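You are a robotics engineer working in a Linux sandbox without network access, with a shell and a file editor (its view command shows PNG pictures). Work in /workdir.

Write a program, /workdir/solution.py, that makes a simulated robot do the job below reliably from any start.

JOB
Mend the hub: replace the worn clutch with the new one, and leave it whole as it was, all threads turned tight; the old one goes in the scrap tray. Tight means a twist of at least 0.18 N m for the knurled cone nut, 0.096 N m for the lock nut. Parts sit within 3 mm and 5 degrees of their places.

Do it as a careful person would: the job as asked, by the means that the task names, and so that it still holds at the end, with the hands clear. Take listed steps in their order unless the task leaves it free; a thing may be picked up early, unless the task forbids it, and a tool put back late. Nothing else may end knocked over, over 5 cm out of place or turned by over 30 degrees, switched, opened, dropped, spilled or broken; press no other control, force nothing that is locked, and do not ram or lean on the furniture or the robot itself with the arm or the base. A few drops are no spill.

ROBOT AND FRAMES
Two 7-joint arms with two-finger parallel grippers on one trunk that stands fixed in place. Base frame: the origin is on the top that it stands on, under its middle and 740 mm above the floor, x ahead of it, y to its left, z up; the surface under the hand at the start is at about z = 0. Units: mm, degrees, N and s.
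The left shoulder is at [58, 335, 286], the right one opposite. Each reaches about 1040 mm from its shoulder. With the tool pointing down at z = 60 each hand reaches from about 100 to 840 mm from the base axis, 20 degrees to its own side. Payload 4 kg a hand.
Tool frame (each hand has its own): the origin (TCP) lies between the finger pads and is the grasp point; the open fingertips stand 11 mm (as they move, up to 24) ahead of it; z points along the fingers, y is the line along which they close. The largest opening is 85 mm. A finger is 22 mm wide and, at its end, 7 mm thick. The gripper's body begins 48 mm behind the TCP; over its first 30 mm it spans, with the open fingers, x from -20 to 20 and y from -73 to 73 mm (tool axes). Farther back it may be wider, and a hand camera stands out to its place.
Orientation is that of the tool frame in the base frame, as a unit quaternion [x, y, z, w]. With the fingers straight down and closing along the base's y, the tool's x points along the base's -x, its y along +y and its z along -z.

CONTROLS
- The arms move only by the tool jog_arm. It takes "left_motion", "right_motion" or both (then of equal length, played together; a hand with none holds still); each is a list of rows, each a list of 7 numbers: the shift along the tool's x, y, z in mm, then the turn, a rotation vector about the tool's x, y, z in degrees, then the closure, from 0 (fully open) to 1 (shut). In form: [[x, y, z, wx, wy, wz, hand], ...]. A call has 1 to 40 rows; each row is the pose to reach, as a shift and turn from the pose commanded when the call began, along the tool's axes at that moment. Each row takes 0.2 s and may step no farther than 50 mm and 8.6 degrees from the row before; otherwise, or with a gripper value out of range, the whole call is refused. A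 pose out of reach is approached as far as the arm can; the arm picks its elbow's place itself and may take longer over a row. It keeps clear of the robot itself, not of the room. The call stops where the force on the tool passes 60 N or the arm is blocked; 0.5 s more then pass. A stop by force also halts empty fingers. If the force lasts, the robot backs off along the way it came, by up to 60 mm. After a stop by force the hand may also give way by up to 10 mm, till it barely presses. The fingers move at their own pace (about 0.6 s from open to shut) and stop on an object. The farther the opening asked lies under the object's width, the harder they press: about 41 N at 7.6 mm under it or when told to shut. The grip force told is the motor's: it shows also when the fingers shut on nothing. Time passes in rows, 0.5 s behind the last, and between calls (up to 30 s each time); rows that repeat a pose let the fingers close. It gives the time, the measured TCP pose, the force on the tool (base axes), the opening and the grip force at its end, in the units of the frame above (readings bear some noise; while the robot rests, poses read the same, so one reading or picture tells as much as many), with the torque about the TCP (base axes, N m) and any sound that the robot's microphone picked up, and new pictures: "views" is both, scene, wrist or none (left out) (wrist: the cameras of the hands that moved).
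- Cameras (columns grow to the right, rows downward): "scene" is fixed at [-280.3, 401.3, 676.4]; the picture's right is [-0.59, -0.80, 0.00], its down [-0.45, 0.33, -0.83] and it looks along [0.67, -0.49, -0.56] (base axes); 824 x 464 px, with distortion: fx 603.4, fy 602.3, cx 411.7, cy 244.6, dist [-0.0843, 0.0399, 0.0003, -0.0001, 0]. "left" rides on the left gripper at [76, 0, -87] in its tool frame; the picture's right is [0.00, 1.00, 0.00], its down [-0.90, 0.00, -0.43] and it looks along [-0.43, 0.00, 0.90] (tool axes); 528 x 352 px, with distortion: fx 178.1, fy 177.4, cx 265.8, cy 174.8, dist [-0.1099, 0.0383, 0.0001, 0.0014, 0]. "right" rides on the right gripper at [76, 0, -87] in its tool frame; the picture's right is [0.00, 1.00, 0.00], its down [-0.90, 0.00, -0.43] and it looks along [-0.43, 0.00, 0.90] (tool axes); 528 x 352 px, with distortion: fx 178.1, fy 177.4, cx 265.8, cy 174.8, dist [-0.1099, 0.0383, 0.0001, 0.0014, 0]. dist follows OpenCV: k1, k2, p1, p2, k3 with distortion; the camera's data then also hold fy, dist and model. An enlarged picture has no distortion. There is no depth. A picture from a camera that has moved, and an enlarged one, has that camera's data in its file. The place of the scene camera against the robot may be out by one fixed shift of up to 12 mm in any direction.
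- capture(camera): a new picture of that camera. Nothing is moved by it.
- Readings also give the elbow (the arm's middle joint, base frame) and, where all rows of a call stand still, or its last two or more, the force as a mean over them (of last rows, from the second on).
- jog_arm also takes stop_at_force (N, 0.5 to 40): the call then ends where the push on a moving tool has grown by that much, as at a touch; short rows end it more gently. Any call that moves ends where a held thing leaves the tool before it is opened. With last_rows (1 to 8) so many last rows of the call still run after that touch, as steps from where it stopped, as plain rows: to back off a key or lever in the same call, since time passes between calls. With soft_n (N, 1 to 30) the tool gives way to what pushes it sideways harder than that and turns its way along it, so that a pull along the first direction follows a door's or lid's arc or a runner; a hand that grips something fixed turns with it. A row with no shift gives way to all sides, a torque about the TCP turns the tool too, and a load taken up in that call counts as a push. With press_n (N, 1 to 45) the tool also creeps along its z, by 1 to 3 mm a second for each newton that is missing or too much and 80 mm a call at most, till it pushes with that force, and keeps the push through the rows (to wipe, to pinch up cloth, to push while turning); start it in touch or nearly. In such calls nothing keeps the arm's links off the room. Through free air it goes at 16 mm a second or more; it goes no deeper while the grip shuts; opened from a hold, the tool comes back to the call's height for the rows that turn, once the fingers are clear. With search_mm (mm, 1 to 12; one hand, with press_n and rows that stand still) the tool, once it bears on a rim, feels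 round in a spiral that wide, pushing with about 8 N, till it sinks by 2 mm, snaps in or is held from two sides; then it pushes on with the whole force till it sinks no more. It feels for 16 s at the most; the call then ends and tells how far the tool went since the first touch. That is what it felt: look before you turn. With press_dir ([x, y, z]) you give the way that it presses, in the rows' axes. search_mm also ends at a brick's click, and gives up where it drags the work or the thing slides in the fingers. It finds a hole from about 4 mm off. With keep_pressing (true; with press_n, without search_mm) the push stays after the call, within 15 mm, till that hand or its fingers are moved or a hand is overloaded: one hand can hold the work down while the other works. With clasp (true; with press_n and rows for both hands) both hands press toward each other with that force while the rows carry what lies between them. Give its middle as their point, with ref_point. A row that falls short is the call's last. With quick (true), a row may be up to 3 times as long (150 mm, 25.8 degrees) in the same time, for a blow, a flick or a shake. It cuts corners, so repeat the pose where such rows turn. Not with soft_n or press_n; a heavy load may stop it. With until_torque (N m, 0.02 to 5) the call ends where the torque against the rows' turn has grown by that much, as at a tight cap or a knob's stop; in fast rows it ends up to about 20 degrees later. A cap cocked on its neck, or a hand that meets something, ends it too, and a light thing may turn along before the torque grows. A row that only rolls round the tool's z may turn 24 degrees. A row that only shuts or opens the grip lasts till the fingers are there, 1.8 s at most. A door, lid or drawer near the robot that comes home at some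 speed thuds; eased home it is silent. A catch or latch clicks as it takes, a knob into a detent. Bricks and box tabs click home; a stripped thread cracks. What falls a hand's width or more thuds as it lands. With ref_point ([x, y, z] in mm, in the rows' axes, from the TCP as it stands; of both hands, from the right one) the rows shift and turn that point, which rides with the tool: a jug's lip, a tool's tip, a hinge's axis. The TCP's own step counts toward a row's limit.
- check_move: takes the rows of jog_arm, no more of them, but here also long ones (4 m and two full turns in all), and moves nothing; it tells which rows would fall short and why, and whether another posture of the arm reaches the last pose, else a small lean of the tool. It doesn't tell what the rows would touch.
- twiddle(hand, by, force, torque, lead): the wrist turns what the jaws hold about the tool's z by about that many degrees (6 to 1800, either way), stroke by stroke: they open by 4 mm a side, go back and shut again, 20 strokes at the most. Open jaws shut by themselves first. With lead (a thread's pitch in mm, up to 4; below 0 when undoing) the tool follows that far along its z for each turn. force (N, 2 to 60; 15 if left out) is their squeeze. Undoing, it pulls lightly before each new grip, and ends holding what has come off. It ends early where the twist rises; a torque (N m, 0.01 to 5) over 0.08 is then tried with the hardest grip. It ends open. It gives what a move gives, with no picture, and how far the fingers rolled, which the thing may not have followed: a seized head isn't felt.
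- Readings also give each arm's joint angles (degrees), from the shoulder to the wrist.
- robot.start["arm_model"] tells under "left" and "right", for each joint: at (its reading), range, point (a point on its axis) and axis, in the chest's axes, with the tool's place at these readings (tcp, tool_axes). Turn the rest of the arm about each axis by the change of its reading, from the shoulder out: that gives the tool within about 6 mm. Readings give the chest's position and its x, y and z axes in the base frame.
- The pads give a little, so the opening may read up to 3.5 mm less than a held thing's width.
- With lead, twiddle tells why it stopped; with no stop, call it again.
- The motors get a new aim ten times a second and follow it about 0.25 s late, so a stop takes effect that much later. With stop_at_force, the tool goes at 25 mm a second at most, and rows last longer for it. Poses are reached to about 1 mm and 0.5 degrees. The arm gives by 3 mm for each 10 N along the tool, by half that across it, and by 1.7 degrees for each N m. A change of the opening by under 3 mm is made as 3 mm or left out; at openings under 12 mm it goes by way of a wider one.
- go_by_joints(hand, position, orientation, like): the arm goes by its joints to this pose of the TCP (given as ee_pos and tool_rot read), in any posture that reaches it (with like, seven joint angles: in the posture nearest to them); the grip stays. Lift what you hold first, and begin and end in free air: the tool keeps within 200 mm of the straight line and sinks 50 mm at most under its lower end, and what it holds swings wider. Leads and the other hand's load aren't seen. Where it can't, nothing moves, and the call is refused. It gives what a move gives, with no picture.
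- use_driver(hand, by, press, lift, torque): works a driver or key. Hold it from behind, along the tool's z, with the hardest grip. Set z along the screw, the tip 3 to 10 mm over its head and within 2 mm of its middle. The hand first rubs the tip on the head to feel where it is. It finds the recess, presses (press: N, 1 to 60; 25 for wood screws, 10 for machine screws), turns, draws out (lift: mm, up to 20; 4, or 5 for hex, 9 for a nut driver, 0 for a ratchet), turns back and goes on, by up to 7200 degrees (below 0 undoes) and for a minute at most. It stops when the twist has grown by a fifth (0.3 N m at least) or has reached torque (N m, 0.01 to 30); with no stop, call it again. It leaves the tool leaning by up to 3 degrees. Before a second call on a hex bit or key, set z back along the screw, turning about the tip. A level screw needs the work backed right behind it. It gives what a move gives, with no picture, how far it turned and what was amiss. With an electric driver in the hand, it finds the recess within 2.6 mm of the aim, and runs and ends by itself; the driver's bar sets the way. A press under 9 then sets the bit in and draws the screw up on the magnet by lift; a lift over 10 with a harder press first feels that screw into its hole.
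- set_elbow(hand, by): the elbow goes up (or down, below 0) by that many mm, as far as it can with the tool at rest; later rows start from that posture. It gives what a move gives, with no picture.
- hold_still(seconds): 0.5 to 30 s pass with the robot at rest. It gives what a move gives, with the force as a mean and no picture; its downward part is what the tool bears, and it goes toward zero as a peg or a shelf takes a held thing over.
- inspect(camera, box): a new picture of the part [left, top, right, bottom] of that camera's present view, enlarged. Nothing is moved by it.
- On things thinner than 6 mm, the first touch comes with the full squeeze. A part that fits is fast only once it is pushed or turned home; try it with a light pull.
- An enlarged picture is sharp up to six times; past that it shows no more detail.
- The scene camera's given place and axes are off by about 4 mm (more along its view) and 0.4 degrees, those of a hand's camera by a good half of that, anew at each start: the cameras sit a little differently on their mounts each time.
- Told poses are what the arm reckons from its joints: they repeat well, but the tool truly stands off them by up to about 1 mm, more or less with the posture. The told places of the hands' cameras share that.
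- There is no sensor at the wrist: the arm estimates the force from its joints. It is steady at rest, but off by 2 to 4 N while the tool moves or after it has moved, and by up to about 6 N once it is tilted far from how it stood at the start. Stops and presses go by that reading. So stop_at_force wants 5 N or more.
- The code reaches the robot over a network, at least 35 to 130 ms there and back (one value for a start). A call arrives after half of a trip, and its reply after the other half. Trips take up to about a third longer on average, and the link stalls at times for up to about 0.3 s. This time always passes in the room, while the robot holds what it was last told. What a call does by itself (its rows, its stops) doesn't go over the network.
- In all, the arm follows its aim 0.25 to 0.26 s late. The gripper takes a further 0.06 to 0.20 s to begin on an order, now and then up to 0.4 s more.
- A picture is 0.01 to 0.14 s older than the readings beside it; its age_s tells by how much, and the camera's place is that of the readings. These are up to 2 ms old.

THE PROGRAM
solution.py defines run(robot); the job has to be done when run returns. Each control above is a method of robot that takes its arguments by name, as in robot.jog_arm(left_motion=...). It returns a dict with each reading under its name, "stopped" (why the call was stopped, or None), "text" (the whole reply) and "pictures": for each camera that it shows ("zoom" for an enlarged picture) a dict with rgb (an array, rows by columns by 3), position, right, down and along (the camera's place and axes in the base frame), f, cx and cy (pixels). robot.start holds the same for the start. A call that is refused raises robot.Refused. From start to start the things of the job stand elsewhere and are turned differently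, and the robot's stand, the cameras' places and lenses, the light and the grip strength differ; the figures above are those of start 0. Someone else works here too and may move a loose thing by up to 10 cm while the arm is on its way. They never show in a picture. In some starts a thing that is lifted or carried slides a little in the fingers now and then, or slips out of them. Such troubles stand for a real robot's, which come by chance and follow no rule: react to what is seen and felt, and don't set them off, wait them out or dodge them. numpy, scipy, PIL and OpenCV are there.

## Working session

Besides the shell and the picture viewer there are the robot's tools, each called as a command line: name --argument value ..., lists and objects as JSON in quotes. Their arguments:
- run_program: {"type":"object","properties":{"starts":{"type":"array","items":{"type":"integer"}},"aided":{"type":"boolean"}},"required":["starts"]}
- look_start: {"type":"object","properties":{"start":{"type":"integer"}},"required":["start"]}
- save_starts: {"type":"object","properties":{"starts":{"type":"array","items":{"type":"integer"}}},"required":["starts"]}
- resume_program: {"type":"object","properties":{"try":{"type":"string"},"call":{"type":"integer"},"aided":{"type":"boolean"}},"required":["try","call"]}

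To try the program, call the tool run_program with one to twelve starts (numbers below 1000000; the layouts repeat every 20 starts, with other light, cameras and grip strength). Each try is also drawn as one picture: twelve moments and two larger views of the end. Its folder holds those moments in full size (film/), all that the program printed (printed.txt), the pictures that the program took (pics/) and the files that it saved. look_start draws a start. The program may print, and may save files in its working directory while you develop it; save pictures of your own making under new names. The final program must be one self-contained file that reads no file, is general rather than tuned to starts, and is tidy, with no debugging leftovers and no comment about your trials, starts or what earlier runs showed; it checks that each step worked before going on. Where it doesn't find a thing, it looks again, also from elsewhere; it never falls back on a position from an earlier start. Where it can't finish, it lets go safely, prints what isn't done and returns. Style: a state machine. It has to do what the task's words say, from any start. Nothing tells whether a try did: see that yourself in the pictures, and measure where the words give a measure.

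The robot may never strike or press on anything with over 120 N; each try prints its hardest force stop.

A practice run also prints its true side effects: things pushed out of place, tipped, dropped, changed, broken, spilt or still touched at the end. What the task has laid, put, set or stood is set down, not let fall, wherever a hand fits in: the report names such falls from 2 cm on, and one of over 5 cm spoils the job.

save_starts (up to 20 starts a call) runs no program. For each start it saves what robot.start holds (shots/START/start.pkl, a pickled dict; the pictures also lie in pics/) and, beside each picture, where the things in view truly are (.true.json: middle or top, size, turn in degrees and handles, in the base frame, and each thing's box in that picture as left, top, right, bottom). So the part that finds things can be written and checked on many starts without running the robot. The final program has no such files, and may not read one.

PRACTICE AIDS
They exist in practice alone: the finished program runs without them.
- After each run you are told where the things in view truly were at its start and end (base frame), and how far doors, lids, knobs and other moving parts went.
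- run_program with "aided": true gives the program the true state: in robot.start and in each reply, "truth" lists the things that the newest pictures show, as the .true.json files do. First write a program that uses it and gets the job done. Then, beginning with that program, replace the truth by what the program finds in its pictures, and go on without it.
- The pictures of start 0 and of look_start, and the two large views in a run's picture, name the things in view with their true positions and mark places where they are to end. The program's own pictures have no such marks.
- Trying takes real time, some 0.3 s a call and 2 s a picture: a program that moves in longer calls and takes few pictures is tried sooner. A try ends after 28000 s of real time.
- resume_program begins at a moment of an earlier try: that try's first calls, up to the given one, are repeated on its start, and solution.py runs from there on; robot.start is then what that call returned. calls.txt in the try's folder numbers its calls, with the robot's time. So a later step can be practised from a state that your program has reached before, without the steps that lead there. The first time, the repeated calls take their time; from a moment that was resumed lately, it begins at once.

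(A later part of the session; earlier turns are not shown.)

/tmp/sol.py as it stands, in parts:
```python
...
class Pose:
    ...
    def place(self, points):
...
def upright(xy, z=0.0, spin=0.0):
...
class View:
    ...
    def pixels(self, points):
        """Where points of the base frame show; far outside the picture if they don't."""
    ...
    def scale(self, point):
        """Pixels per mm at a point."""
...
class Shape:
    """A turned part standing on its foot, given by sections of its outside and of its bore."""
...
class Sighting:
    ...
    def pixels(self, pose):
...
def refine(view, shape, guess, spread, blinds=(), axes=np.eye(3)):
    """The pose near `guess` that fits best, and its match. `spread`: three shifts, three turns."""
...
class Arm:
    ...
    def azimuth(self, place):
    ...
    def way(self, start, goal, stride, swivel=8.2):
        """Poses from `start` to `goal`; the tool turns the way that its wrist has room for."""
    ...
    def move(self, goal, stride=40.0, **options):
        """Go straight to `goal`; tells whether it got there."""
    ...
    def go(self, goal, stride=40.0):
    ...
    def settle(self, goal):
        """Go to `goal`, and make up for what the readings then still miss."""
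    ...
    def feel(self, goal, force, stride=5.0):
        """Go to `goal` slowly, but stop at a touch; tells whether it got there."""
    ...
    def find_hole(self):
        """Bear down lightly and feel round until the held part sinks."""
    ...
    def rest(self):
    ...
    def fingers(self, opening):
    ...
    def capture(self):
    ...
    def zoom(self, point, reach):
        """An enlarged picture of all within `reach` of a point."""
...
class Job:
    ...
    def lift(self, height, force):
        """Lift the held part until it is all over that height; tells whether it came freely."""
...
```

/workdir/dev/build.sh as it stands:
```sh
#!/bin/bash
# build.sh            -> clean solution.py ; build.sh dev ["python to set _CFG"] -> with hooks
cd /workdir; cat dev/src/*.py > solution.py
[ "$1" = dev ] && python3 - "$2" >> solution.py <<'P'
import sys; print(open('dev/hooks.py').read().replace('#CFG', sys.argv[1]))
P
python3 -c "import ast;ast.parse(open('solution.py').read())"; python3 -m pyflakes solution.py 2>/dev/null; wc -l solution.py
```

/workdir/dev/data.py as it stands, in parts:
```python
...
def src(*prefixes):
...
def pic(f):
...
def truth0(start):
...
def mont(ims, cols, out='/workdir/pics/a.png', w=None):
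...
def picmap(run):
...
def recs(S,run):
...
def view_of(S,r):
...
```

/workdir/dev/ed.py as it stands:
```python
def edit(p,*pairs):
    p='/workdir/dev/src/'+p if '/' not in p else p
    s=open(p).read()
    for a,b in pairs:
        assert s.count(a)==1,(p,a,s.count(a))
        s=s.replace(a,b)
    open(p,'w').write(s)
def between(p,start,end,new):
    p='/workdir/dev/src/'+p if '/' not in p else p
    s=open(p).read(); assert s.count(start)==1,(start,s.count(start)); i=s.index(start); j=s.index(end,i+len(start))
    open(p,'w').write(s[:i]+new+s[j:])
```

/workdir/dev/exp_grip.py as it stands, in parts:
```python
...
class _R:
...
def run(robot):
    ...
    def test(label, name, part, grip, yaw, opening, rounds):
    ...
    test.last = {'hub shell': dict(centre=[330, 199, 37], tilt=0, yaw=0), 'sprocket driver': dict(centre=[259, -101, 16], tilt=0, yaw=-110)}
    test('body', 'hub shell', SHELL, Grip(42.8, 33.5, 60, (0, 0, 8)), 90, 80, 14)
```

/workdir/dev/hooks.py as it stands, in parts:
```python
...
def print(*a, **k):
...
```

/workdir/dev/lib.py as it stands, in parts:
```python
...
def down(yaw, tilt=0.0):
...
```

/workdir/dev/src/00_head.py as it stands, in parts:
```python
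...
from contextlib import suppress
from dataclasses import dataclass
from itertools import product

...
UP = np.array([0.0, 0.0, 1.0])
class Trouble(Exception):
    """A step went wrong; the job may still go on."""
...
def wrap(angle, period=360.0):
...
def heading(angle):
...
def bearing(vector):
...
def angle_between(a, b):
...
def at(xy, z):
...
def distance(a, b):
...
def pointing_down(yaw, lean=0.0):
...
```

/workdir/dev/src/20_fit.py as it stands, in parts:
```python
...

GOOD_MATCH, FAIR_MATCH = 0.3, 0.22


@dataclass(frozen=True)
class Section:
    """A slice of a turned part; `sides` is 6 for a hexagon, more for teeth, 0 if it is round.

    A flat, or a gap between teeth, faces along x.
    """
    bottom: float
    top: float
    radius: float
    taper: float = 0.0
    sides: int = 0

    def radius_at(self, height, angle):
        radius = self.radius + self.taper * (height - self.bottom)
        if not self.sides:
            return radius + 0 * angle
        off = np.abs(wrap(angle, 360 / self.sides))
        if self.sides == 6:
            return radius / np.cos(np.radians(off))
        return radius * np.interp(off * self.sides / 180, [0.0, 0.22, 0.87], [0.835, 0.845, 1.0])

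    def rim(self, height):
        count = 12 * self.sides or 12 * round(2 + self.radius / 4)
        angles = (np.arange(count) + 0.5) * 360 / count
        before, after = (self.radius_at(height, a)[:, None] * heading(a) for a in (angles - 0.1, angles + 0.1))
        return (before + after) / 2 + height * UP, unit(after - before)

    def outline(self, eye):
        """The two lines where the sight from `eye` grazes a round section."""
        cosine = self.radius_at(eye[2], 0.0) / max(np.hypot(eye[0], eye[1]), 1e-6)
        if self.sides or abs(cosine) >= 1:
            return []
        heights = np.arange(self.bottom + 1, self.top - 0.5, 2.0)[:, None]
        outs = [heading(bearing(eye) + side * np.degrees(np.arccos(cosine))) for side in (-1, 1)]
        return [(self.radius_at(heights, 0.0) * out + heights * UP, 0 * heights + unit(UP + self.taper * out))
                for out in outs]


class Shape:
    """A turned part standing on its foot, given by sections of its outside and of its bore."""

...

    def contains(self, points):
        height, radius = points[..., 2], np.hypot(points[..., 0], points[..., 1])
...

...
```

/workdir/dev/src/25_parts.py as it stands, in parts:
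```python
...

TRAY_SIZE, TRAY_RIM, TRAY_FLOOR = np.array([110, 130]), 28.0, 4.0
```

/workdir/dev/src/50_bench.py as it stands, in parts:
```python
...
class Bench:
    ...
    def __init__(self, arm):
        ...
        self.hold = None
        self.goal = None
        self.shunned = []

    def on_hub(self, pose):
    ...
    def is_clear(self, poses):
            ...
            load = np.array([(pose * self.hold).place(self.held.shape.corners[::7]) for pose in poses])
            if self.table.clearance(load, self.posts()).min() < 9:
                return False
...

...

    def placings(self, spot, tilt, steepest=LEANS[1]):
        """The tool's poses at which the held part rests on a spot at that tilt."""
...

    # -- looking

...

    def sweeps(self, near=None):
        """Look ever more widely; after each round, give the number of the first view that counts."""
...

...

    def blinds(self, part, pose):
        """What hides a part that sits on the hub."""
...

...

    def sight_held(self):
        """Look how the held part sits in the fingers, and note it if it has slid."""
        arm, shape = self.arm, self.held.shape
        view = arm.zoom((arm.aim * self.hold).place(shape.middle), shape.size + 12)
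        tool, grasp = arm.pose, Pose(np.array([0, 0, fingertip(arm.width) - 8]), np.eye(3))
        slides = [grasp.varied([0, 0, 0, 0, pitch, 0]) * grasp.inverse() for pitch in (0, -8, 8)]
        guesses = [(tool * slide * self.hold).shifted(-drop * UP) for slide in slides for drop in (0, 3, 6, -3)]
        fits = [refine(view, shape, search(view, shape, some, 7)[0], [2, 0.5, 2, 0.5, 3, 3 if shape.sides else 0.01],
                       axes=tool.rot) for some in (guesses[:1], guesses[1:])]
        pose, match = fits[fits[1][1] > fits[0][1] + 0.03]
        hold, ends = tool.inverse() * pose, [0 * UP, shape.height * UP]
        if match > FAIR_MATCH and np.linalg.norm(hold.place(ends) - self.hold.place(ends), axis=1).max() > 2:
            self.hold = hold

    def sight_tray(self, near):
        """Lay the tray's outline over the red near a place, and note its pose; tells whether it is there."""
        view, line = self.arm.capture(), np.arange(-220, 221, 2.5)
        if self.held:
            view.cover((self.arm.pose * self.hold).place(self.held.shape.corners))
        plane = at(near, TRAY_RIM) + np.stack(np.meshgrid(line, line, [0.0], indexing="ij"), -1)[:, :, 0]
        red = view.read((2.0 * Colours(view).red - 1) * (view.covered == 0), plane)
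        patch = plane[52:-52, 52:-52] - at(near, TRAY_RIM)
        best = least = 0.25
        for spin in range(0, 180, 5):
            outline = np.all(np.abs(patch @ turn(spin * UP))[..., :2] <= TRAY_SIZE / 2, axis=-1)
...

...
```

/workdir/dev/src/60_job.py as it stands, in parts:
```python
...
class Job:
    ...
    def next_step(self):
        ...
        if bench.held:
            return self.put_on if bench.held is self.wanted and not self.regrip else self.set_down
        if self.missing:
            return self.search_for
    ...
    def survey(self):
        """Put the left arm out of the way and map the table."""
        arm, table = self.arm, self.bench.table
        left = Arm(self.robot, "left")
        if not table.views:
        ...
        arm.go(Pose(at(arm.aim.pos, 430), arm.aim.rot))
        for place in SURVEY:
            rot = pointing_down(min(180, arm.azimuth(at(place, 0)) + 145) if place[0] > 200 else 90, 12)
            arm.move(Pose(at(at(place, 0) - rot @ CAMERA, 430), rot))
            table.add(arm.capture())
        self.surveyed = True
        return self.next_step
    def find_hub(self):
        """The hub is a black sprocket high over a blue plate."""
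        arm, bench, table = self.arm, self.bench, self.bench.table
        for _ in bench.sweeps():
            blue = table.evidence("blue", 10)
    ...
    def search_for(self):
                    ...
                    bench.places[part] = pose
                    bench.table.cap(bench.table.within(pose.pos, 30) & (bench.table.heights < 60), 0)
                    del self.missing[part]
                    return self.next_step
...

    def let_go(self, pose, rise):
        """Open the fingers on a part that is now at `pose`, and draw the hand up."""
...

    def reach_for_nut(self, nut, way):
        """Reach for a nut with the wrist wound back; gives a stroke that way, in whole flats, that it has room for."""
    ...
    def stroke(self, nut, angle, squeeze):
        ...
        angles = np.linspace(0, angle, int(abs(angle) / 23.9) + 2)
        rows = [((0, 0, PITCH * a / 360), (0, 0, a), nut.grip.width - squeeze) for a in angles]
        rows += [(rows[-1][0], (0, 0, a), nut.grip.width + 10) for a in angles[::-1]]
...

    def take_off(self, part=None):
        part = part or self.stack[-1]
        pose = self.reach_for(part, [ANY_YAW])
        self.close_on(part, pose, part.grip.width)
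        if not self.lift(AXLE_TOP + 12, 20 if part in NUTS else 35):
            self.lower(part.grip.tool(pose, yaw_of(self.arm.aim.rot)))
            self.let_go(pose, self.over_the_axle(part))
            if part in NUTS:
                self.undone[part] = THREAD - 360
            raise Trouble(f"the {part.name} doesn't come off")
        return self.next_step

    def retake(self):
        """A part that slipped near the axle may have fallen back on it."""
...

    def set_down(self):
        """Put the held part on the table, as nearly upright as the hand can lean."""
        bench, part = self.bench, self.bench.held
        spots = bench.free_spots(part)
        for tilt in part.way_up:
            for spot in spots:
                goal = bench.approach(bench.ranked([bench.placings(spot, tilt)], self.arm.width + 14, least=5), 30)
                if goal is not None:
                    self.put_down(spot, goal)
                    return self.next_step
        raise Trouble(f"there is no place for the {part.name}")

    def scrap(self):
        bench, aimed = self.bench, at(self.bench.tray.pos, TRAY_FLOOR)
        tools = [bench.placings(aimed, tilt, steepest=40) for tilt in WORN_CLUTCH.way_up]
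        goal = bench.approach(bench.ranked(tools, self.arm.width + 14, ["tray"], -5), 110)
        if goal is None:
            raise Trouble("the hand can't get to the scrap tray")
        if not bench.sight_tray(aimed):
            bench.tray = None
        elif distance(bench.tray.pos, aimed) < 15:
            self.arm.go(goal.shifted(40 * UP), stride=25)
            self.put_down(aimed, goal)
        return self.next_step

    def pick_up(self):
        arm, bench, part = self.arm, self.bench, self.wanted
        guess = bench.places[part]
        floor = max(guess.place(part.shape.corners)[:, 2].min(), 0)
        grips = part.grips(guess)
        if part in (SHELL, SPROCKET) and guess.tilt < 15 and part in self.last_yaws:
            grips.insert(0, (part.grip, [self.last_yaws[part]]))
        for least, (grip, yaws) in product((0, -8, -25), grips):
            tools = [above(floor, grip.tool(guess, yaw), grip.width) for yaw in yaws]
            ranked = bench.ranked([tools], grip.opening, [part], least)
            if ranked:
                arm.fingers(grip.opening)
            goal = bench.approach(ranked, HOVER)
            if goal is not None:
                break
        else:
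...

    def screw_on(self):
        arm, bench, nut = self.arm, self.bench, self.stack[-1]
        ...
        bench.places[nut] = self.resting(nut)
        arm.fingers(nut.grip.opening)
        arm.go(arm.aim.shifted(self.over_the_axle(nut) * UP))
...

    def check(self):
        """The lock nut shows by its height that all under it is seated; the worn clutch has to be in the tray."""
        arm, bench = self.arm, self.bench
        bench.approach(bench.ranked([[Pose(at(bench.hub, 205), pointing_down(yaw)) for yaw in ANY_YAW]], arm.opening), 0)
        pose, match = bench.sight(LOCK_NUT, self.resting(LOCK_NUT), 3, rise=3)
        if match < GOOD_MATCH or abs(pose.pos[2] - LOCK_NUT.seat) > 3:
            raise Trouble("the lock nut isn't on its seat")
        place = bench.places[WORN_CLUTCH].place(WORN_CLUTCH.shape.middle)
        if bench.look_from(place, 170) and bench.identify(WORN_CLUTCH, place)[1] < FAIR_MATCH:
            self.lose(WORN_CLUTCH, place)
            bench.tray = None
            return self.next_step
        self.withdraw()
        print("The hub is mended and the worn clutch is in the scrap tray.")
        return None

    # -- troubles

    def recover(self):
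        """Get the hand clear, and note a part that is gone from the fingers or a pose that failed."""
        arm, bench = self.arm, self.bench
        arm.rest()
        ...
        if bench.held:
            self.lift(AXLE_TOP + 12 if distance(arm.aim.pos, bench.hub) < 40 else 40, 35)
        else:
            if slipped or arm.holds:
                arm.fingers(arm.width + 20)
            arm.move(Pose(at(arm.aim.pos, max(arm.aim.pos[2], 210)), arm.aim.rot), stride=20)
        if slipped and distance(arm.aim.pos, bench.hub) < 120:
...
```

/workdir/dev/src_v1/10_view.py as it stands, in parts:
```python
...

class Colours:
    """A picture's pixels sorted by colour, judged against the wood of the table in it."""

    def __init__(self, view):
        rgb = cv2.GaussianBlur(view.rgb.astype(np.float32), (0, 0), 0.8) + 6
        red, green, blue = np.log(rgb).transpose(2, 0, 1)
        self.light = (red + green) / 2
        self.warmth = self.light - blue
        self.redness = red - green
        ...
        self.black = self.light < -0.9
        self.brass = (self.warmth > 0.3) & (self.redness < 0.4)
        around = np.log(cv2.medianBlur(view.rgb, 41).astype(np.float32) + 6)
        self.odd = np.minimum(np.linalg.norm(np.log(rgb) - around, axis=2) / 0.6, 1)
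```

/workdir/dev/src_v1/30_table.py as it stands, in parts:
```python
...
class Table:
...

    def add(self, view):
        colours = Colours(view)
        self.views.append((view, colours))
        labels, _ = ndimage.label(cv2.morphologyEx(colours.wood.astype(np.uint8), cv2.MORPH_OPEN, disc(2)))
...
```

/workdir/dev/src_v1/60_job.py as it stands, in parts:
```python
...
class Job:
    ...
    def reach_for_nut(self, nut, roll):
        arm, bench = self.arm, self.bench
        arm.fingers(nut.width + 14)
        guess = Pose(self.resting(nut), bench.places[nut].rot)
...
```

```bash
cd /workdir && python3 - <<'E'
s=open('/workdir/dev/exp_grip.py').read()
i=s.index("    test('body'")
s=s[:i]+"    test('teeth', 'sprocket driver', SPROCKET, Grip(75.5, 16.5), 50, 85, 14)\n"
open('/workdir/dev/exp_grip.py','w').write(s)
E
cat dev/src/[0-4]*.py dev/exp_grip.py > solution.py
```

```text
(no output)
```

resume_program --try "016_start26" --call 222 --aided true

```text
start 26: the program ran to its end; ended at 742 s after 271 calls; force stops 0; side effects: none; picture: runs/019_start26/film.png
truly, at the start (base frame, mm): clutch middle [368.0, 107.0, 12.0], turned 12.0 degrees; hub shell middle [210.0, 100.0, 74.0], turned -90.0 degrees; sprocket driver middle [210.0, 100.0, 112.0], turned -90.0 degrees; knurled cone nut middle [210.0, 100.0, 134.0], turned -90.0 degrees; lock nut middle [210.0, 100.0, 145.0], turned -90.0 degrees; scrap tray top [430.0, -234.0, 4.0], turned -61.0 degrees; hub leaflet middle [547.0, 157.0, 133.0], turned -86.0 degrees; scrap tray middle [430.0, -234.0, 14.0], turned -61.0 degrees
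truly, at the end (base frame, mm): brake sleeve middle [210.0, 100.0, 56.0], turned -87.0 degrees; clutch middle [368.0, 107.0, 12.0], turned 12.0 degrees; hub shell middle [330.0, 199.0, 37.0], turned -49.0 degrees; sprocket driver middle [278.0, -136.0, 16.0], turned -125.0 degrees; knurled cone nut middle [330.0, 10.0, 6.0], turned 95.0 degrees; lock nut middle [299.0, 70.0, 10.0], turned -160.0 degrees; worn clutch middle [210.0, 101.0, 79.0], turned -88.0 degrees; scrap tray top [430.0, -234.0, 4.0], turned -61.0 degrees; scrap tray middle [430.0, -234.0, 14.0], turned -61.0 degrees; hub leaflet middle [547.0, 157.0, 133.0], turned -86.0 degrees; shampoo button middle [236.0, -560.0, 18.0], turned -90.0 degrees; pump valve middle [300.0, -575.0, 36.0], turned -90.0 degrees
teeth w=74.3 1 1 1 1
teeth w=74.3 -47/6 OUT
teeth w=74.3 1 1 0 0
teeth w=74.3 0 -0 0 -0
teeth w=74.3 0 0 0 0
teeth w=74.3 -37 OUT
teeth w=75.6 1 1 1 0
teeth w=75.6 1 0 0 0
teeth w=75.6 -0 0 -0 0
teeth w=75.6 1 0 0 -0
teeth w=75.6 0 0 0 0
teeth w=75.6 -0 -1 -0 -0
teeth w=75.6 1 0 1 1
teeth w=75.6 1 0 -0 0
```

```bash
cd /workdir
cp -r dev/src dev/src_v2; cat > dev/t_cone.py <<'E'
import sys; sys.path.insert(0,'/workdir/dev')
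from data import *
S=src()
R=[r for run in ('016_start37','016_start33','016_start31','016_start26') for r in recs(S,run) if r['part']=='cone nut']
seen={}; 
for r in R: seen.setdefault((r['run'],r['call']),r)
R=list(seen.values()); print(len(R),[r['kind'][:2] for r in R])
ims=[]
for r in [R[i] for i in (0,3,4,5,6,10)]:
    v=view_of(S,r); c=v.pixels(r['pose'].place([0,0,6])); h=int(v.scale(r['pos'])*18)
    im=cv2.getRectSubPix(v.rgb,(2*h,2*h),tuple(map(float,c))); im=(255*(im/255.)**0.6).astype('u1'); ims.append(cv2.resize(im,(330,330),interpolation=cv2.INTER_CUBIC))
mont(ims,3)
E
python3 dev/t_cone.py
```

```text
21 ['hu', 'hu', 'hu', 'he', 'ta', 'ta', 'he', 'hu', 'hu', 'hu', 'hu', 'he', 'ta', 'hu', 'hu', 'he', 'ta', 'hu', 'hu', 'he', 'ta']
```

View /workdir/pics/a.png

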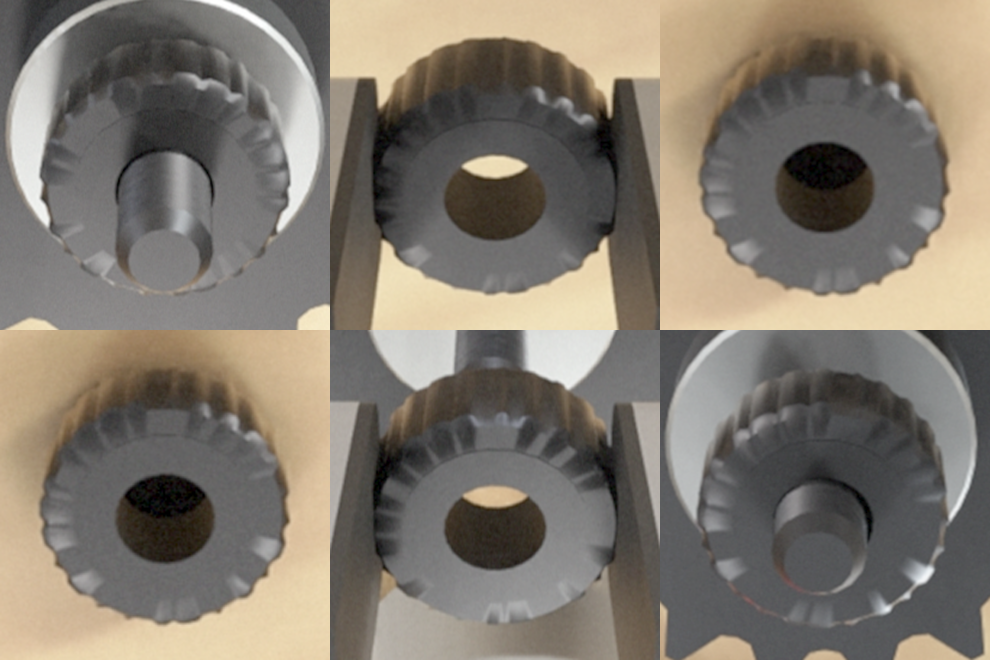

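```bash
cd /workdir && cat > dev/t_cone.py <<'E'
import sys; sys.path.insert(0,'/workdir/dev')
from data import *
S=src(); Sec=S.Section
R=[r for run in ('016_start37','016_start33','016_start31','016_start26') for r in recs(S,run) if r['part']=='cone nut' and r['truth']]
seen={}; 
for r in R: seen.setdefault((r['run'],r['call']),r)
R=list(seen.values()); V=[view_of(S,r) for r in R]
def test(name,out,bore=5.0):
    sh=S.Shape(out,[Sec(0,12,bore)]); res={}
    for r,v in zip(R,V):
        bl=[(S.AXLE,S.upright(r['pos']))] if r['kind']=='hub' else []
        p,m=S.refine(v,sh,r['pose'],[2,2,1,0.01,0.01,0.01],bl)
        res.setdefault(r['kind'],[]).append((m,p.place([0,0,6])[2]-r['truth']['centre'][2]))
    print(name,{k:(np.round(np.mean(x,0),2).tolist(),round(min(a for a,_ in x),2)) for k,x in res.items()})
test('now',[Sec(0,1.3,9.25),Sec(1.3,12,12.6)])
for lo in (0,1,2):
  for hi in (11,11.5):
    test(f'{lo}-{hi}',[Sec(0,12,10.3),Sec(lo,hi,12.6)])
test('r12.3',[Sec(0,12,10.3),Sec(1,11,12.3)])
test('r12.9',[Sec(0,12,10.3),Sec(1,11,12.9)])
test('plain',[Sec(0,12,12.6)])
test('b4.8',[Sec(0,1.3,9.25),Sec(1.3,12,12.6)],4.8)
test('b5.2',[Sec(0,1.3,9.25),Sec(1.3,12,12.6)],5.2)
E
python3 dev/t_cone.py
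```

```text
now {'hub': ([0.34, -0.0], 0.3), 'held': ([0.46, -0.61], 0.45), 'table': ([0.42, -0.07], 0.38)}
0-11 {'hub': ([0.27, 0.09], 0.23), 'held': ([0.31, -0.58], 0.3), 'table': ([0.34, 0.18], 0.33)}
0-11.5 {'hub': ([0.25, 0.05], 0.22), 'held': ([0.28, -0.68], 0.25), 'table': ([0.33, 0.14], 0.31)}
1-11 {'hub': ([0.28, 0.11], 0.25), 'held': ([0.35, -0.68], 0.32), 'table': ([0.33, 0.11], 0.31)}
1-11.5 {'hub': ([0.26, 0.03], 0.23), 'held': ([0.33, -0.81], 0.31), 'table': ([0.32, 0.07], 0.29)}
2-11 {'hub': ([0.29, 0.12], 0.27), 'held': ([0.38, -0.15], 0.32), 'table': ([0.35, 0.03], 0.32)}
2-11.5 {'hub': ([0.27, 0.05], 0.24), 'held': ([0.35, -0.3], 0.33), 'table': ([0.34, -0.02], 0.31)}
r12.3 {'hub': ([0.26, 0.11], 0.22), 'held': ([0.35, -0.27], 0.26), 'table': ([0.34, -0.07], 0.32)}
r12.9 {'hub': ([0.28, -0.21], 0.21), 'held': ([0.3, -0.79], 0.28), 'table': ([0.34, -0.1], 0.33)}
plain {'hub': ([0.33, 0.07], 0.29), 'held': ([0.35, -0.52], 0.33), 'table': ([0.43, 0.09], 0.4)}
b4.8 {'hub': ([0.35, 0.01], 0.32), 'held': ([0.35, -0.32], 0.32), 'table': ([0.35, 0.02], 0.31)}
b5.2 {'hub': ([0.34, 0.01], 0.31), 'held': ([0.45, -0.96], 0.41), 'table': ([0.39, -0.21], 0.36)}
```

```bash
cd /workdir && cat > /tmp/e1.py <<'E'
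import sys; sys.path.insert(0,'/workdir/dev')
from ed import *
edit('00_head.py',("from dataclasses import dataclass\n","from dataclasses import dataclass, replace\n"))
edit('10_view.py',
("""        self.brass = (self.warmth > 0.3) & (self.redness < 0.4)
        around = np.log(cv2.medianBlur(view.rgb, 41).astype(np.float32) + 6)
        self.odd = np.minimum(np.linalg.norm(np.log(rgb) - around, axis=2) / 0.6, 1)
""","""        around = np.log(cv2.medianBlur(view.rgb, 41).astype(np.float32) + 6)
        self.odd = np.minimum(np.linalg.norm(np.log(rgb) - around, axis=2) / 0.6, 1) * ~self.red
        if before is not None:
            self.odd = np.minimum(self.odd, change(before, view) / 0.3)
"""),
('''    """A picture's pixels sorted by colour, judged against the wood of the table in it."""

    def __init__(self, view):
''','''    """A picture's pixels sorted by colour, judged against the wood of the table in it.

    `odd` is what stands out from its surroundings and, given a picture from `before`, is new.
    """

    def __init__(self, view, before=None):
'''),
("class Colours:",'''def change(before, view):
    """Per pixel, how much two pictures from the same place differ."""
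    old, new = (np.log(cv2.GaussianBlur(each.rgb.astype(np.float32), (0, 0), 0.8) + 20) for each in (before, view))
    new -= np.median(new - old, axis=(0, 1))
    return np.maximum(np.maximum(new - cv2.dilate(old, disc(1.5)), cv2.erode(old, disc(1.5)) - new).max(axis=2), 0)


class Colours:'''))
between('25_parts.py','@dataclass(frozen=True)\nclass Grip:','TRAY_SIZE, TRAY_RIM','''@dataclass(frozen=True)
class Grip:
    """A way to hold a part: `point` of the tool lies on its axis, `height` from its foot."""
    width: float
    height: float
    lean: float = 0.0
    point: tuple = (0.0, 0.0, 0.0)

    def tool(self, pose, yaw):
        rot = pointing_down(yaw, self.lean)
        return Pose(pose.place(self.height * UP) - rot @ self.point, rot)

    def matches(self, hold):
        """Whether a part that has this pose in the tool is held this way."""
        return (np.linalg.norm(hold.place(self.height * UP) - self.point) < 7
                and angle_between(hold.axis, pointing_down(0, self.lean)[2]) < 10)


@dataclass(frozen=True, eq=False)
class Part:
    """A loose part of the hub.

    seat: the height of its foot in the hub. grips: how it is held to go on or come off, the safest first.
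    waists: the width and height at which it can be pinched when upright, on its side, and upside down.
    tilts: those at which it may come to rest on a table.
    """
    name: str
    shape: Shape
    seat: float
    grips: tuple
    waists: tuple
    tilts: tuple

    @property
    def width(self):
        return self.grips[0].width

    @property
    def opening(self):
        return min(2 * self.shape.radius + 17, FULL_OPENING)

    @property
    def sag(self):
        """How much lower it may hang once it has slid in the fingers."""
        return 26.0 if self.grips[0].lean > 45 else 5.0

    @property
    def way_up(self):
        """The tilts at which it may be let go, best first. A disc can't lie on its side; it topples."""
        return (0, 90, 180) if 90 in self.tilts else (0, 70, 180)

    def ways_to_take(self, pose):
        """Grips, each with its yaws, for it as it lies; first those for the hub, then those that stand it up."""
        if pose.on_end:
            sides = [(0, pose.spin + 90 + np.arange(0, 360, 360 / (self.shape.sides or 36)))]
        else:
            sides = [(-1, [bearing(pose.axis)]), (1, [bearing(-pose.axis)])]
        ways = [(replace(grip, lean=grip.lean + side * pose.tilt), yaws)
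                for grip in self.grips if pose.tilt < 135 or grip.lean > 45 for side, yaws in sides]
        width, height = self.waists[round(pose.tilt / 90)]
        ways += [(Grip(width, height, lean, (0, 0, fingertip(width) - 8)), yaws)
                 for lean in (self.way_up[1] - 110, 0, 35) for _, yaws in sides]
        return [(grip, yaws) for grip, yaws in ways if LEANS[0] <= grip.lean <= LEANS[1]]


AXLE_TOP = 154.0
AXLE = Shape([Section(0, AXLE_TOP - 1.5, 4.5), Section(AXLE_TOP - 1.5, AXLE_TOP, 4.5, taper=-1)])
PITCH = 1.0
THREAD = 6 * 360.0

LOCK_NUT = Part(
    "lock nut", Shape([Section(0, 10, 9.5, sides=6)], [Section(0, 10, 5.0)]),
    seat=140, grips=(Grip(18.9, 25.8),), waists=((18.9, 5), (20.5, 5), (18.9, 5)), tilts=(0, 90))
CONE_NUT = Part(
    "cone nut", Shape([Section(0, 1.3, 9.25), Section(1.3, 12, 12.6)], [Section(0, 12, 5.0)]),
    seat=128, grips=(Grip(24.8, 25.8),), waists=3 * ((24.8, 6),), tilts=(0, 90, 180))
SPROCKET = Part(
    "sprocket", Shape([Section(0, 15, 12.75), Section(15, 18.5, 21), Section(18.5, 21.5, 38.6, sides=18),
                       Section(21.5, 31.6, 17.5)], [Section(0, 31.6, 5.5)]),
    seat=96, grips=(Grip(34.9, 46.5),), waists=3 * ((75.5, 20),), tilts=(0, 36, 180))
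# The heavy shell is best held from the side, where its upper flange catches on the fingers.
SHELL = Part(
    "shell", Shape([Section(0, 6, 22.5), Section(6, 9, 30.5), Section(9, 61, 21.5), Section(61, 64, 30.5),
                    Section(64, 73.6, 22.5)],
                   [Section(0, 58, 18.5), Section(58, 72.5, 13.5), Section(72.5, 73.6, 13.5, taper=1)]),
    seat=37, grips=(Grip(43.2, 35, lean=65, point=(0, 0, 7)), Grip(44.9, 87.5)),
    waists=((60.5, 62.5), (43.2, 35), (60.5, 7.5)), tilts=(0, 90, 180))
# The axle is too long for the hand to reach a clutch from straight above, so the hand leans.
NEW_CLUTCH, WORN_CLUTCH = (Part(
    name, Shape([Section(0, 13, 16.3), Section(13, 24, 16.3, taper=taper)], [Section(0, 24, 5.5)]),
    seat=67, grips=(Grip(31.6, 10, lean=35, point=(-4.5, 0, 19)),), waists=3 * ((31.6, 7),), tilts=(0, 90, 107, 180))
    for name, taper in (("new clutch", -0.28), ("worn clutch", -0.38)))
NUTS = (CONE_NUT, LOCK_NUT)
MENDED = (NEW_CLUTCH, SHELL, SPROCKET, CONE_NUT, LOCK_NUT)

''')
edit('30_table.py',("""    def add(self, view):
        colours = Colours(view)
""","""    def add(self, view, before=None):
        colours = Colours(view, before)
"""))
edit('50_bench.py',
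("""        self.goal = None
        self.shunned = []
""","""        self.lookouts = []
        self.goal = None
        self.shunned = []
        self.mistaken = []
"""),
("""            if self.table.clearance(load, self.posts()).min() < 9:""",
 """            if self.table.clearance(load - self.held.sag * UP, self.posts()).min() < 6:"""))
between('50_bench.py','    def placings(self','    # -- looking','''    def lean_for(self, tilt):
        """The hand's lean that gives the held part about that tilt, or None if it can't lean so far."""
        standing = np.degrees(np.arctan2(self.hold.axis[0], -self.hold.axis[2]))
        lean = min((wrap(standing + side * tilt) for side in (-1, 1)), key=lambda lean: abs(lean - 15))
        return np.clip(lean, *LEANS) if LEANS[0] - 21 < lean < LEANS[1] + 21 else None

    def placings(self, spot, lean):
        """The tool's poses with that lean at which the held part rests on a spot."""
        rots = [pointing_down(yaw, lean) for yaw in ANY_YAW]
        tools = [self.held.shape.resting(spot, rot @ self.hold.rot) * self.hold.inverse() for rot in rots]
        return [above(spot[2], tool, self.arm.width) for tool in tools]

''')
between('50_bench.py','    def sweeps(self','    def blinds(self','''    def map_here(self, before=None):
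        """Add a picture to the map of the table, with the known things in it marked."""
        view = self.arm.capture()
        for part, pose in self.places.items():
            view.cover(pose.place(part.shape.middle + 1.15 * (part.shape.corners - part.shape.middle)))
        if before is not None and self.hub is not None:
            for part in (SHELL, SPROCKET, LOCK_NUT):
                view.cover(at(self.hub, part.seat) + part.shape.corners)
        self.table.add(view, before)
        return view

    def sweeps(self, near=None):
        """Look ever more widely; after each round, give the number of its first view."""
        views = self.table.views
        if near is None:
            yield 0
        self.arm.fingers(FULL_OPENING)
        first = len(views)
        for pose, before in self.lookouts:
            if self.approach([pose], 0) is not None:
                self.map_here(before)
        yield first
        around = SURVEY if near is None else [near + 110 * heading(angle) for angle in (0, 90, 180, 270)]
        for places in (around, OUTSKIRTS):
            first = len(views)
            for place in places:
                if self.look_from(at(place, 0), 300):
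                    self.map_here()
            yield first

    def odd_spots(self, part, since):
        """Places where the views agree on a low thing of about the part's size that isn't known."""
        table, ground, shape = self.table, self.table.GROUND, part.shape
        odd = table.evidence("odd", min(shape.height, 45) * 0.7, since)
        scores = ndimage.gaussian_filter(odd, shape.radius / 22)
        scores -= 0.7 * ndimage.median_filter(odd, 2 * round(shape.size / 7) + 5)
        known = [(place, radius, 60) for place, radius, _ in self.posts(["tray", "brake arm"])]
        known += [(place, 30, 60) for other, place in self.mistaken if other is part]
        scores *= (table.clearance(ground + 45 * UP, known) > 4) & table.within(self.hub, 520)
        return list(table.peaks(scores, 45, 0.12))

''')
between('50_bench.py','    def sight_held(self','    def sight_tray(self','''    def sight_held(self):
        """Look how the held part sits in the fingers; if it has slid, note that and tell by how far."""
        arm, shape, sag = self.arm, self.held.shape, self.held.sag
        view = arm.zoom((arm.aim * self.hold).place(shape.middle), shape.size + sag + 7)
        tool, grasp = arm.pose, Pose(np.array([0, 0, fingertip(arm.width) - 8]), np.eye(3))

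        def best_of(pitches, drops, reach):
            slides = [tool * grasp.varied([0, 0, 0, 0, pitch, 0]) * grasp.inverse() for pitch in pitches]
            guesses = [(slide * self.hold).shifted(-drop * UP) for slide in slides for drop in drops]
            spread = [2, 0.5, 2, 0.5, 3, 3 if shape.sides else 0.01]
            return refine(view, shape, search(view, shape, guesses, reach)[0], spread, axes=tool.rot)

        pose, match = best_of([0], [0], 7)
        if match < SURE_MATCH:
            slid = best_of(np.arange(-24, 25, 8), np.arange(-4, sag + 2, 4), 12)
            pose, match = slid if slid[1] > match + 0.03 else (pose, match)
        hold, ends = tool.inverse() * pose, [0 * UP, shape.height * UP]
        slide = np.linalg.norm(hold.place(ends) - self.hold.place(ends), axis=1).max()
        if match < FAIR_MATCH or slide < 2:
            return 0.0
        self.hold = hold
        return slide

''')
edit('20_fit.py',("GOOD_MATCH, FAIR_MATCH = 0.3, 0.22","SURE_MATCH, GOOD_MATCH, FAIR_MATCH = 0.45, 0.3, 0.22"))

J='60_job.py'
edit(J,("""        for place in SURVEY:
            rot = pointing_down(min(180, arm.azimuth(at(place, 0)) + 145) if place[0] > 200 else 90, 12)
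            arm.move(Pose(at(at(place, 0) - rot @ CAMERA, 430), rot))
            table.add(arm.capture())
""","""        bench.lookouts = []
        for place in SURVEY:
            rot = pointing_down(min(180, arm.azimuth(at(place, 0)) + 145) if place[0] > 200 else 90, 12)
            arm.move(Pose(at(at(place, 0) - rot @ CAMERA, 430), rot))
            bench.lookouts.append((arm.aim, bench.map_here()))
"""),
("""        arm, table = self.arm, self.bench.table
        left = Arm""","""        arm, bench, table = self.arm, self.bench, self.bench.table
        left = Arm"""),
("""            return self.put_on if bench.held is self.wanted and not self.regrip else self.set_down
""","""            fit = not self.regrip and any(grip.matches(bench.hold) for grip in bench.held.grips)
            return self.put_on if fit and bench.held is self.wanted else self.set_down
"""),
("""                    bench.table.cap(bench.table.within(pose.pos, 30) & (bench.table.heights < 60), 0)
""","""                    bench.table.cap(bench.table.within(pose.pos, 30) & (bench.table.heights < 45), 0)
"""))
between(J,'    def let_go(self','    def reach_for_nut(self','''    def let_go(self, pose, back=0.0):
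        """Open the fingers on a part that is now at `pose`; draw the hand that far back, and up."""
        arm, bench = self.arm, self.bench
        part, bench.held, arm.loaded, self.regrip = bench.held, None, False, False
        bench.places[part], self.last_yaws[part] = pose, yaw_of(arm.aim.rot)
        if bench.on_hub(pose):
            self.stack.append(part)
        arm.fingers(part.opening)
        if back:
            arm.go(arm.aim.shifted(-back * arm.aim.axis), stride=15)
        arm.go(arm.aim.shifted((self.over_the_axle(part) if bench.on_hub(pose) else HOVER) * UP), stride=25)

    def lift(self, height, force):
        """Lift the held part until it is all over that height; tells whether it came freely."""
        arm, bench = self.arm, self.bench
        lowest = (arm.aim * bench.hold).place(bench.held.shape.corners)[:, 2].min() - bench.held.sag
        return lowest > height or arm.feel(arm.aim.shifted((height - lowest) * UP), force)

    def lower(self, goal):
        """Bring the held part down to `goal` until it bears; gives how far above that it stopped."""
        self.arm.feel(goal.shifted(-3.5 * UP), 9)
        return self.arm.pose.pos[2] - goal.pos[2]

    def put_down(self, place):
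        """Lower the held part, which hangs over a place, let go of it and see how it has come to rest."""
        arm, bench, part = self.arm, self.bench, self.bench.held
        pose = part.shape.resting(place, arm.aim.rot @ bench.hold.rot)
        if self.lower(above(place[2], pose * bench.hold.inverse(), arm.width)) > 12:
            raise Trouble(f"the {part.name} met something on its way down")
        self.let_go(pose, back=45 if arm.aim.axis[2] > -0.7 else 0)
        if pose.tilt < 30:
            bench.places[part], match = bench.sight(part, upright(place, place[2], pose.spin), 12, rise=0.3)
            if match > GOOD_MATCH:
                return
        self.lose(part, place)

    def over_the_axle(self, part):
        """How far over its grip on the hub the open hand is clear of the axle."""
        return AXLE_TOP + 20 - part.seat if part.grips[0].lean else HOVER - 10

    def reach_for(self, part, yaws):
        """Bring the open fingers round a part on the hub, at a yaw from these groups; gives its pose and the grip."""
        arm, bench, pose = self.arm, self.bench, self.resting(part)
        arm.fingers(part.opening)
        for grip in part.grips:
            tools = [[grip.tool(pose, yaw) for yaw in group] for group in yaws]
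            goal = bench.approach(bench.ranked(tools, part.opening, ["hub", *self.stack], -5), self.over_the_axle(part))
            if goal is not None:
                break
        else:
            raise Trouble(f"the hand can't get at the {part.name}")
        seen, match = bench.sight(part, pose, 3)
        if match < FAIR_MATCH:
            raise Trouble(f"the {part.name} isn't on the hub")
        pose, yaw = upright(pose.pos, pose.pos[2], seen.spin), yaw_of(goal.rot)
        arm.settle(grip.tool(pose, yaw + (wrap(pose.spin + 90 - yaw, 60) if part is LOCK_NUT else 0)))
        return pose, grip

''')
between(J,'    def take_off(self','    def retake(self','''    def take_off(self, part=None):
        part = part or self.stack[-1]
        pose, grip = self.reach_for(part, [ANY_YAW])
        self.close_on(part, pose, grip.width)
        if self.lift(AXLE_TOP + 7, 20 if part in NUTS else 35):
            return self.next_step
        if part in NUTS:
            self.undone[part] = THREAD - 360
        self.lower(grip.tool(pose, yaw_of(self.arm.aim.rot)))
        self.let_go(pose)
        raise Trouble(f"the {part.name} doesn't come off")

''')
between(J,'    def set_down(self','    def screw_on(self','''    def set_down(self):
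        """Put the held part on the table, as nearly upright as the hand can lean."""
        bench, part = self.bench, self.bench.held
        leans = [lean for lean in map(bench.lean_for, part.way_up) if lean is not None]
        for lean, spot in product(leans, bench.free_spots(part)):
            if bench.approach(bench.ranked([bench.placings(spot, lean)], part.opening, least=5), 20 + part.sag):
                if bench.sight_held() < 8:
                    self.put_down(spot)
                return self.next_step
        raise Trouble(f"there is no place for the {part.name}")

    def scrap(self):
        """Put the worn clutch in the tray, upright if the hand can."""
        arm, bench, aimed = self.arm, self.bench, at(self.bench.tray.pos, TRAY_FLOOR)
        leans = [lean for lean in map(bench.lean_for, WORN_CLUTCH.way_up) if lean is not None and lean < 45]
        tools = [bench.placings(aimed, lean) for lean in (*leans, 0, 40)]
        goal = bench.approach(bench.ranked(tools, WORN_CLUTCH.opening, ["tray"], -5), 110)
        if goal is None:
            raise Trouble("the hand can't get to the scrap tray")
        if not bench.sight_tray(aimed):
            bench.tray = None
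        elif distance(bench.tray.pos, aimed) < 15:
            arm.go(goal.shifted(40 * UP), stride=25)
            bench.sight_held()
            self.put_down(aimed)
        return self.next_step

    def hover_over(self, part, pose):
        """Bring the open hand over a part on the table; gives the pose and the width at which to grip it."""
        arm, bench = self.arm, self.bench
        for least, (grip, yaws) in product((0, -8, -25), part.ways_to_take(pose)):
            groups = [yaws]
            if part in (SHELL, SPROCKET) and pose.tilt < 15 and grip.width < 50 and part in self.last_yaws:
                groups.insert(0, [self.last_yaws[part]])
            tools = [[above(part.shape.floor(pose), grip.tool(pose, yaw), grip.width) for yaw in group]
                     for group in groups]
            ranked = bench.ranked(tools, part.opening, [part], least)
            if ranked:
                arm.fingers(part.opening)
            goal = bench.approach(ranked, HOVER + part.sag)
            if goal is not None:
                return goal, grip.width
        bench.mistaken.append((part, pose.place(part.shape.middle)))
        self.lose(part, bench.hub)
        raise Trouble(f"the hand can't get at the {part.name}")

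    def pick_up(self):
        arm, bench, part = self.arm, self.bench, self.wanted
        guess = bench.places[part]
        goal, width = self.hover_over(part, guess)
        pose, match = bench.sight(part, guess, 14, bench.unevenness(guess.pos))
        if match < GOOD_MATCH:
            bench.mistaken.append((part, guess.place(part.shape.middle)))
            self.lose(part, guess.pos)
            return self.next_step
        bench.places[part] = pose
        goal = pose * guess.inverse() * goal
        arm.settle(goal.shifted((25 + part.sag) * UP))
        if not arm.feel(goal, 12) and arm.pose.pos[2] > goal.pos[2] + 3:
            raise Trouble("the fingers met something")
        arm.rest()
        self.close_on(part, pose, width)
        self.lift(part.shape.floor(pose) + 20, 20)
        return self.next_step

    def put_on(self):
        arm, bench, part = self.arm, self.bench, self.bench.held
        seat = self.resting(part)
        over = (AXLE_TOP + 4 - seat.pos[2]) * UP
        tools = [upright(seat.pos, seat.pos[2], self.first_spins.get(part, 0) + spin) * bench.hold.inverse()
                 for spin in range(0, 360, 10)]
        groups = [tools[:1], tools[1:]] if part in (SHELL, SPROCKET) else [tools]
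        self.regrip = True
        goal = bench.approach(bench.ranked(groups, part.opening, ["hub", *self.stack], -5), over[2] + 3 + part.sag)
        if goal is None:
            raise Trouble(f"the hand can't get the {part.name} to the hub")
        seat = goal * bench.hold
        bench.sight_held()
        if not any(grip.matches(bench.hold) for grip in part.grips):
            return self.set_down
        goal = seat * bench.hold.inverse()
        arm.settle(goal.shifted(over))
        if not arm.feel(goal.shifted(over - 9 * UP), 6, stride=1.5):
            arm.find_hole()
            goal = Pose(at(arm.aim.pos, goal.pos[2]), arm.aim.rot)
        short = self.lower(goal)
        if short > 3:
            raise Trouble(f"the {part.name} stops {short:.0f} mm over its seat")
        self.let_go(seat)
        if bench.sight(part, seat, 3)[1] < FAIR_MATCH:
            self.stack.pop()
            self.lose(part, bench.hub)
            return self.retake
        return self.next_step

''')
between(J,'    def check(self','    # -- troubles','''    def check(self):
        """The lock nut shows by its height that all under it is seated; the worn clutch has to be in the tray."""
        arm, bench = self.arm, self.bench
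        overhead = [Pose(at(bench.hub, 205), pointing_down(yaw)) for yaw in ANY_YAW]
        bench.approach(bench.ranked([overhead], arm.opening), 0)
        pose, match = bench.sight(LOCK_NUT, self.resting(LOCK_NUT), 3, rise=3)
        if match < GOOD_MATCH or abs(pose.pos[2] - LOCK_NUT.seat) > 3:
            raise Trouble("the lock nut isn't on its seat")
        place = bench.places[WORN_CLUTCH].place(WORN_CLUTCH.shape.middle)
        if bench.look_from(place, 190):
            if bench.identify(WORN_CLUTCH, place)[1] < FAIR_MATCH:
                self.lose(WORN_CLUTCH, place)
            if not bench.sight_tray(place):
                bench.tray = None
        if bench.tray is None or not self.scrapped:
            return self.next_step
        self.withdraw()
        print("The hub is mended and the worn clutch is in the scrap tray.")
        return None

''')
s=open('/workdir/dev/src/'+J).read().replace('nut.grip.width','nut.width').replace('nut.grip.opening','nut.opening')
open('/workdir/dev/src/'+J,'w').write(s)
edit(J,("self.lift(AXLE_TOP + 12 if distance(arm.aim.pos, bench.hub) < 40 else 40, 35)","self.lift(AXLE_TOP + 7 if distance(arm.aim.pos, bench.hub) < 40 else 35, 35)"),
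("""            if slipped or arm.holds:
                arm.fingers(arm.width + 20)
""","""            if slipped or arm.holds:
                arm.fingers(arm.width + 36)
"""))
edit('20_fit.py',("    def contains(self, points):",'''    def floor(self, pose):
        """The level on which it rests at that pose."""
        return max(pose.place(self.corners)[:, 2].min(), 0.0)

    def contains(self, points):'''))
E
python3 /tmp/e1.py && dev/build.sh && cat > dev/t_odd.py <<'E'
import sys; sys.path.insert(0,'/workdir/dev')
from data import *
S=src()
P={p.name:p for p in (*S.MENDED,S.WORN_CLUTCH)}
def load(f):
    run=f.split('/')[-2]; d=pickle.load(open(f,'rb')); M=picmap(run)
    b=S.Bench(None); b.hub=d['hub']; b.brake_arm=d['brake']; b.tray=S.Pose(*d['tray']); b.places={P[k]:S.Pose(*v) for k,v in d['places'].items()}
    t=b.table; rb=t.rebuild; t.rebuild=lambda:None; V=[]
    for k,v in enumerate(d['views']):
        call,pos,rot,cov=v[:4]
        w=S.View(pic(M[call] if call else f'/workdir/runs/{run}/pics/000_{"left" if k==0 else "right"}.png')); w.pose=S.Pose(pos,rot); w.covered=np.unpackbits(cov)[:w.covered.size].reshape(w.covered.shape)
        if k>=d['since']>0:
            for part,pose in b.places.items(): w.cover(pose.place(part.shape.middle + 1.15 * (part.shape.corners - part.shape.middle)))
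        V.append(w); t.add(w, V[v[4]] if len(v)>4 and v[4] is not None else None)
    t.rebuild=rb; t.cap(t.within(b.hub,85),20); t.cap(b.in_tray(t.GROUND,20),0)
    tr=d['truth']['centre'] if d['truth'] else truth0(int(run.split('start')[1]))['clutch']
    return b,d,np.array(tr)
if __name__=='__main__':
  for f in sys.argv[1:]:
    b,d,tr=load(f); r=b.odd_spots(P[d['part']],d['since'])
    k=next((k for k,p in enumerate(r) if S.distance(p,tr)<35),None)
    print(f[5:],d['part'],d['since'],len(d['views']),'truth',tr,'rank',k,'of',len(r),'off',k is not None and round(S.distance(r[k],tr)))
E
python3 dev/t_odd.py runs/016_start26/odd*.pkl runs/016_start31/odd*.pkl runs/016_start33/odd{43,274,331,374}.pkl runs/016_start37/odd*.pkl
```

```text
1600 solution.py
016_start26/odd109.pkl lock nut 7 11 truth [299.  70.  10.] rank 5 of 89 off 10
016_start26/odd347.pkl shell 11 15 truth [427. 146.  37.] rank 6 of 59 off 27
016_start26/odd393.pkl shell 11 19 truth [427. 146.  37.] rank 5 of 61 off 27
016_start26/odd43.pkl new clutch 0 7 truth [368. 107.  12.] rank 0 of 69 off 4
016_start26/odd451.pkl shell 11 25 truth [427. 146.  37.] rank 12 of 66 off 24
016_start31/odd110.pkl lock nut 7 11 truth [200. 179.  10.] rank 1 of 85 off 1
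016_start31/odd233.pkl shell 11 15 truth [281. 158.  31.] rank 4 of 62 off 21
016_start31/odd286.pkl worn clutch 15 19 truth [ 241. -133.   16.] rank 0 of 56 off 3
016_start31/odd43.pkl new clutch 0 7 truth [166. -62.  12.] rank 0 of 71 off 4
016_start33/odd43.pkl new clutch 0 7 truth [160.  36.  12.] rank 0 of 77 off 6
016_start33/odd274.pkl shell 7 11 truth [260. -49.  30.] rank 6 of 57 off 13
016_start33/odd331.pkl shell 11 15 truth [260. -49.  30.] rank 2 of 73 off 30
016_start33/odd374.pkl shell 11 19 truth [260. -49.  30.] rank 5 of 72 off 23
016_start37/odd248.pkl worn clutch 7 11 truth [ 229. -219.   12.] rank 0 of 78 off 9
016_start37/odd43.pkl new clutch 0 7 truth [ 90. -49.  12.] rank 0 of 74 off 10
```

```bash
cd /workdir && cat > dev/t_odd2.py <<'E'
import sys; sys.path.insert(0,'/workdir/dev')
from t_odd import *
ims=[]
for f in sys.argv[1:]:
    b,d,tr=load(f); part=P[d['part']]; t=b.table; r=b.odd_spots(part,d['since'])
    odd=t.evidence('odd',min(part.shape.height,45)*0.7,d['since'])
    im=np.dstack([odd*255,odd*255,np.maximum(odd*255,np.minimum(t.heights,150))]).clip(0,255).astype('u1')
    im=cv2.resize(im,None,fx=4,fy=4,interpolation=cv2.INTER_NEAREST)
    uv=lambda p:(int((p[1]+600)*0.4+2),int((p[0]+200)*0.4+2))
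    for k,p in enumerate(r[:8]): cv2.putText(im,str(k),uv(p),0,0.5,(255,0,0),2)
    cv2.circle(im,uv(tr),14,(0,255,0),1); ims.append(im)
mont(ims,2)
E
python3 dev/t_odd2.py runs/016_start26/odd{109,347}.pkl runs/016_start33/odd274.pkl runs/016_start31/odd233.pkl
```

```text
(no output)
```

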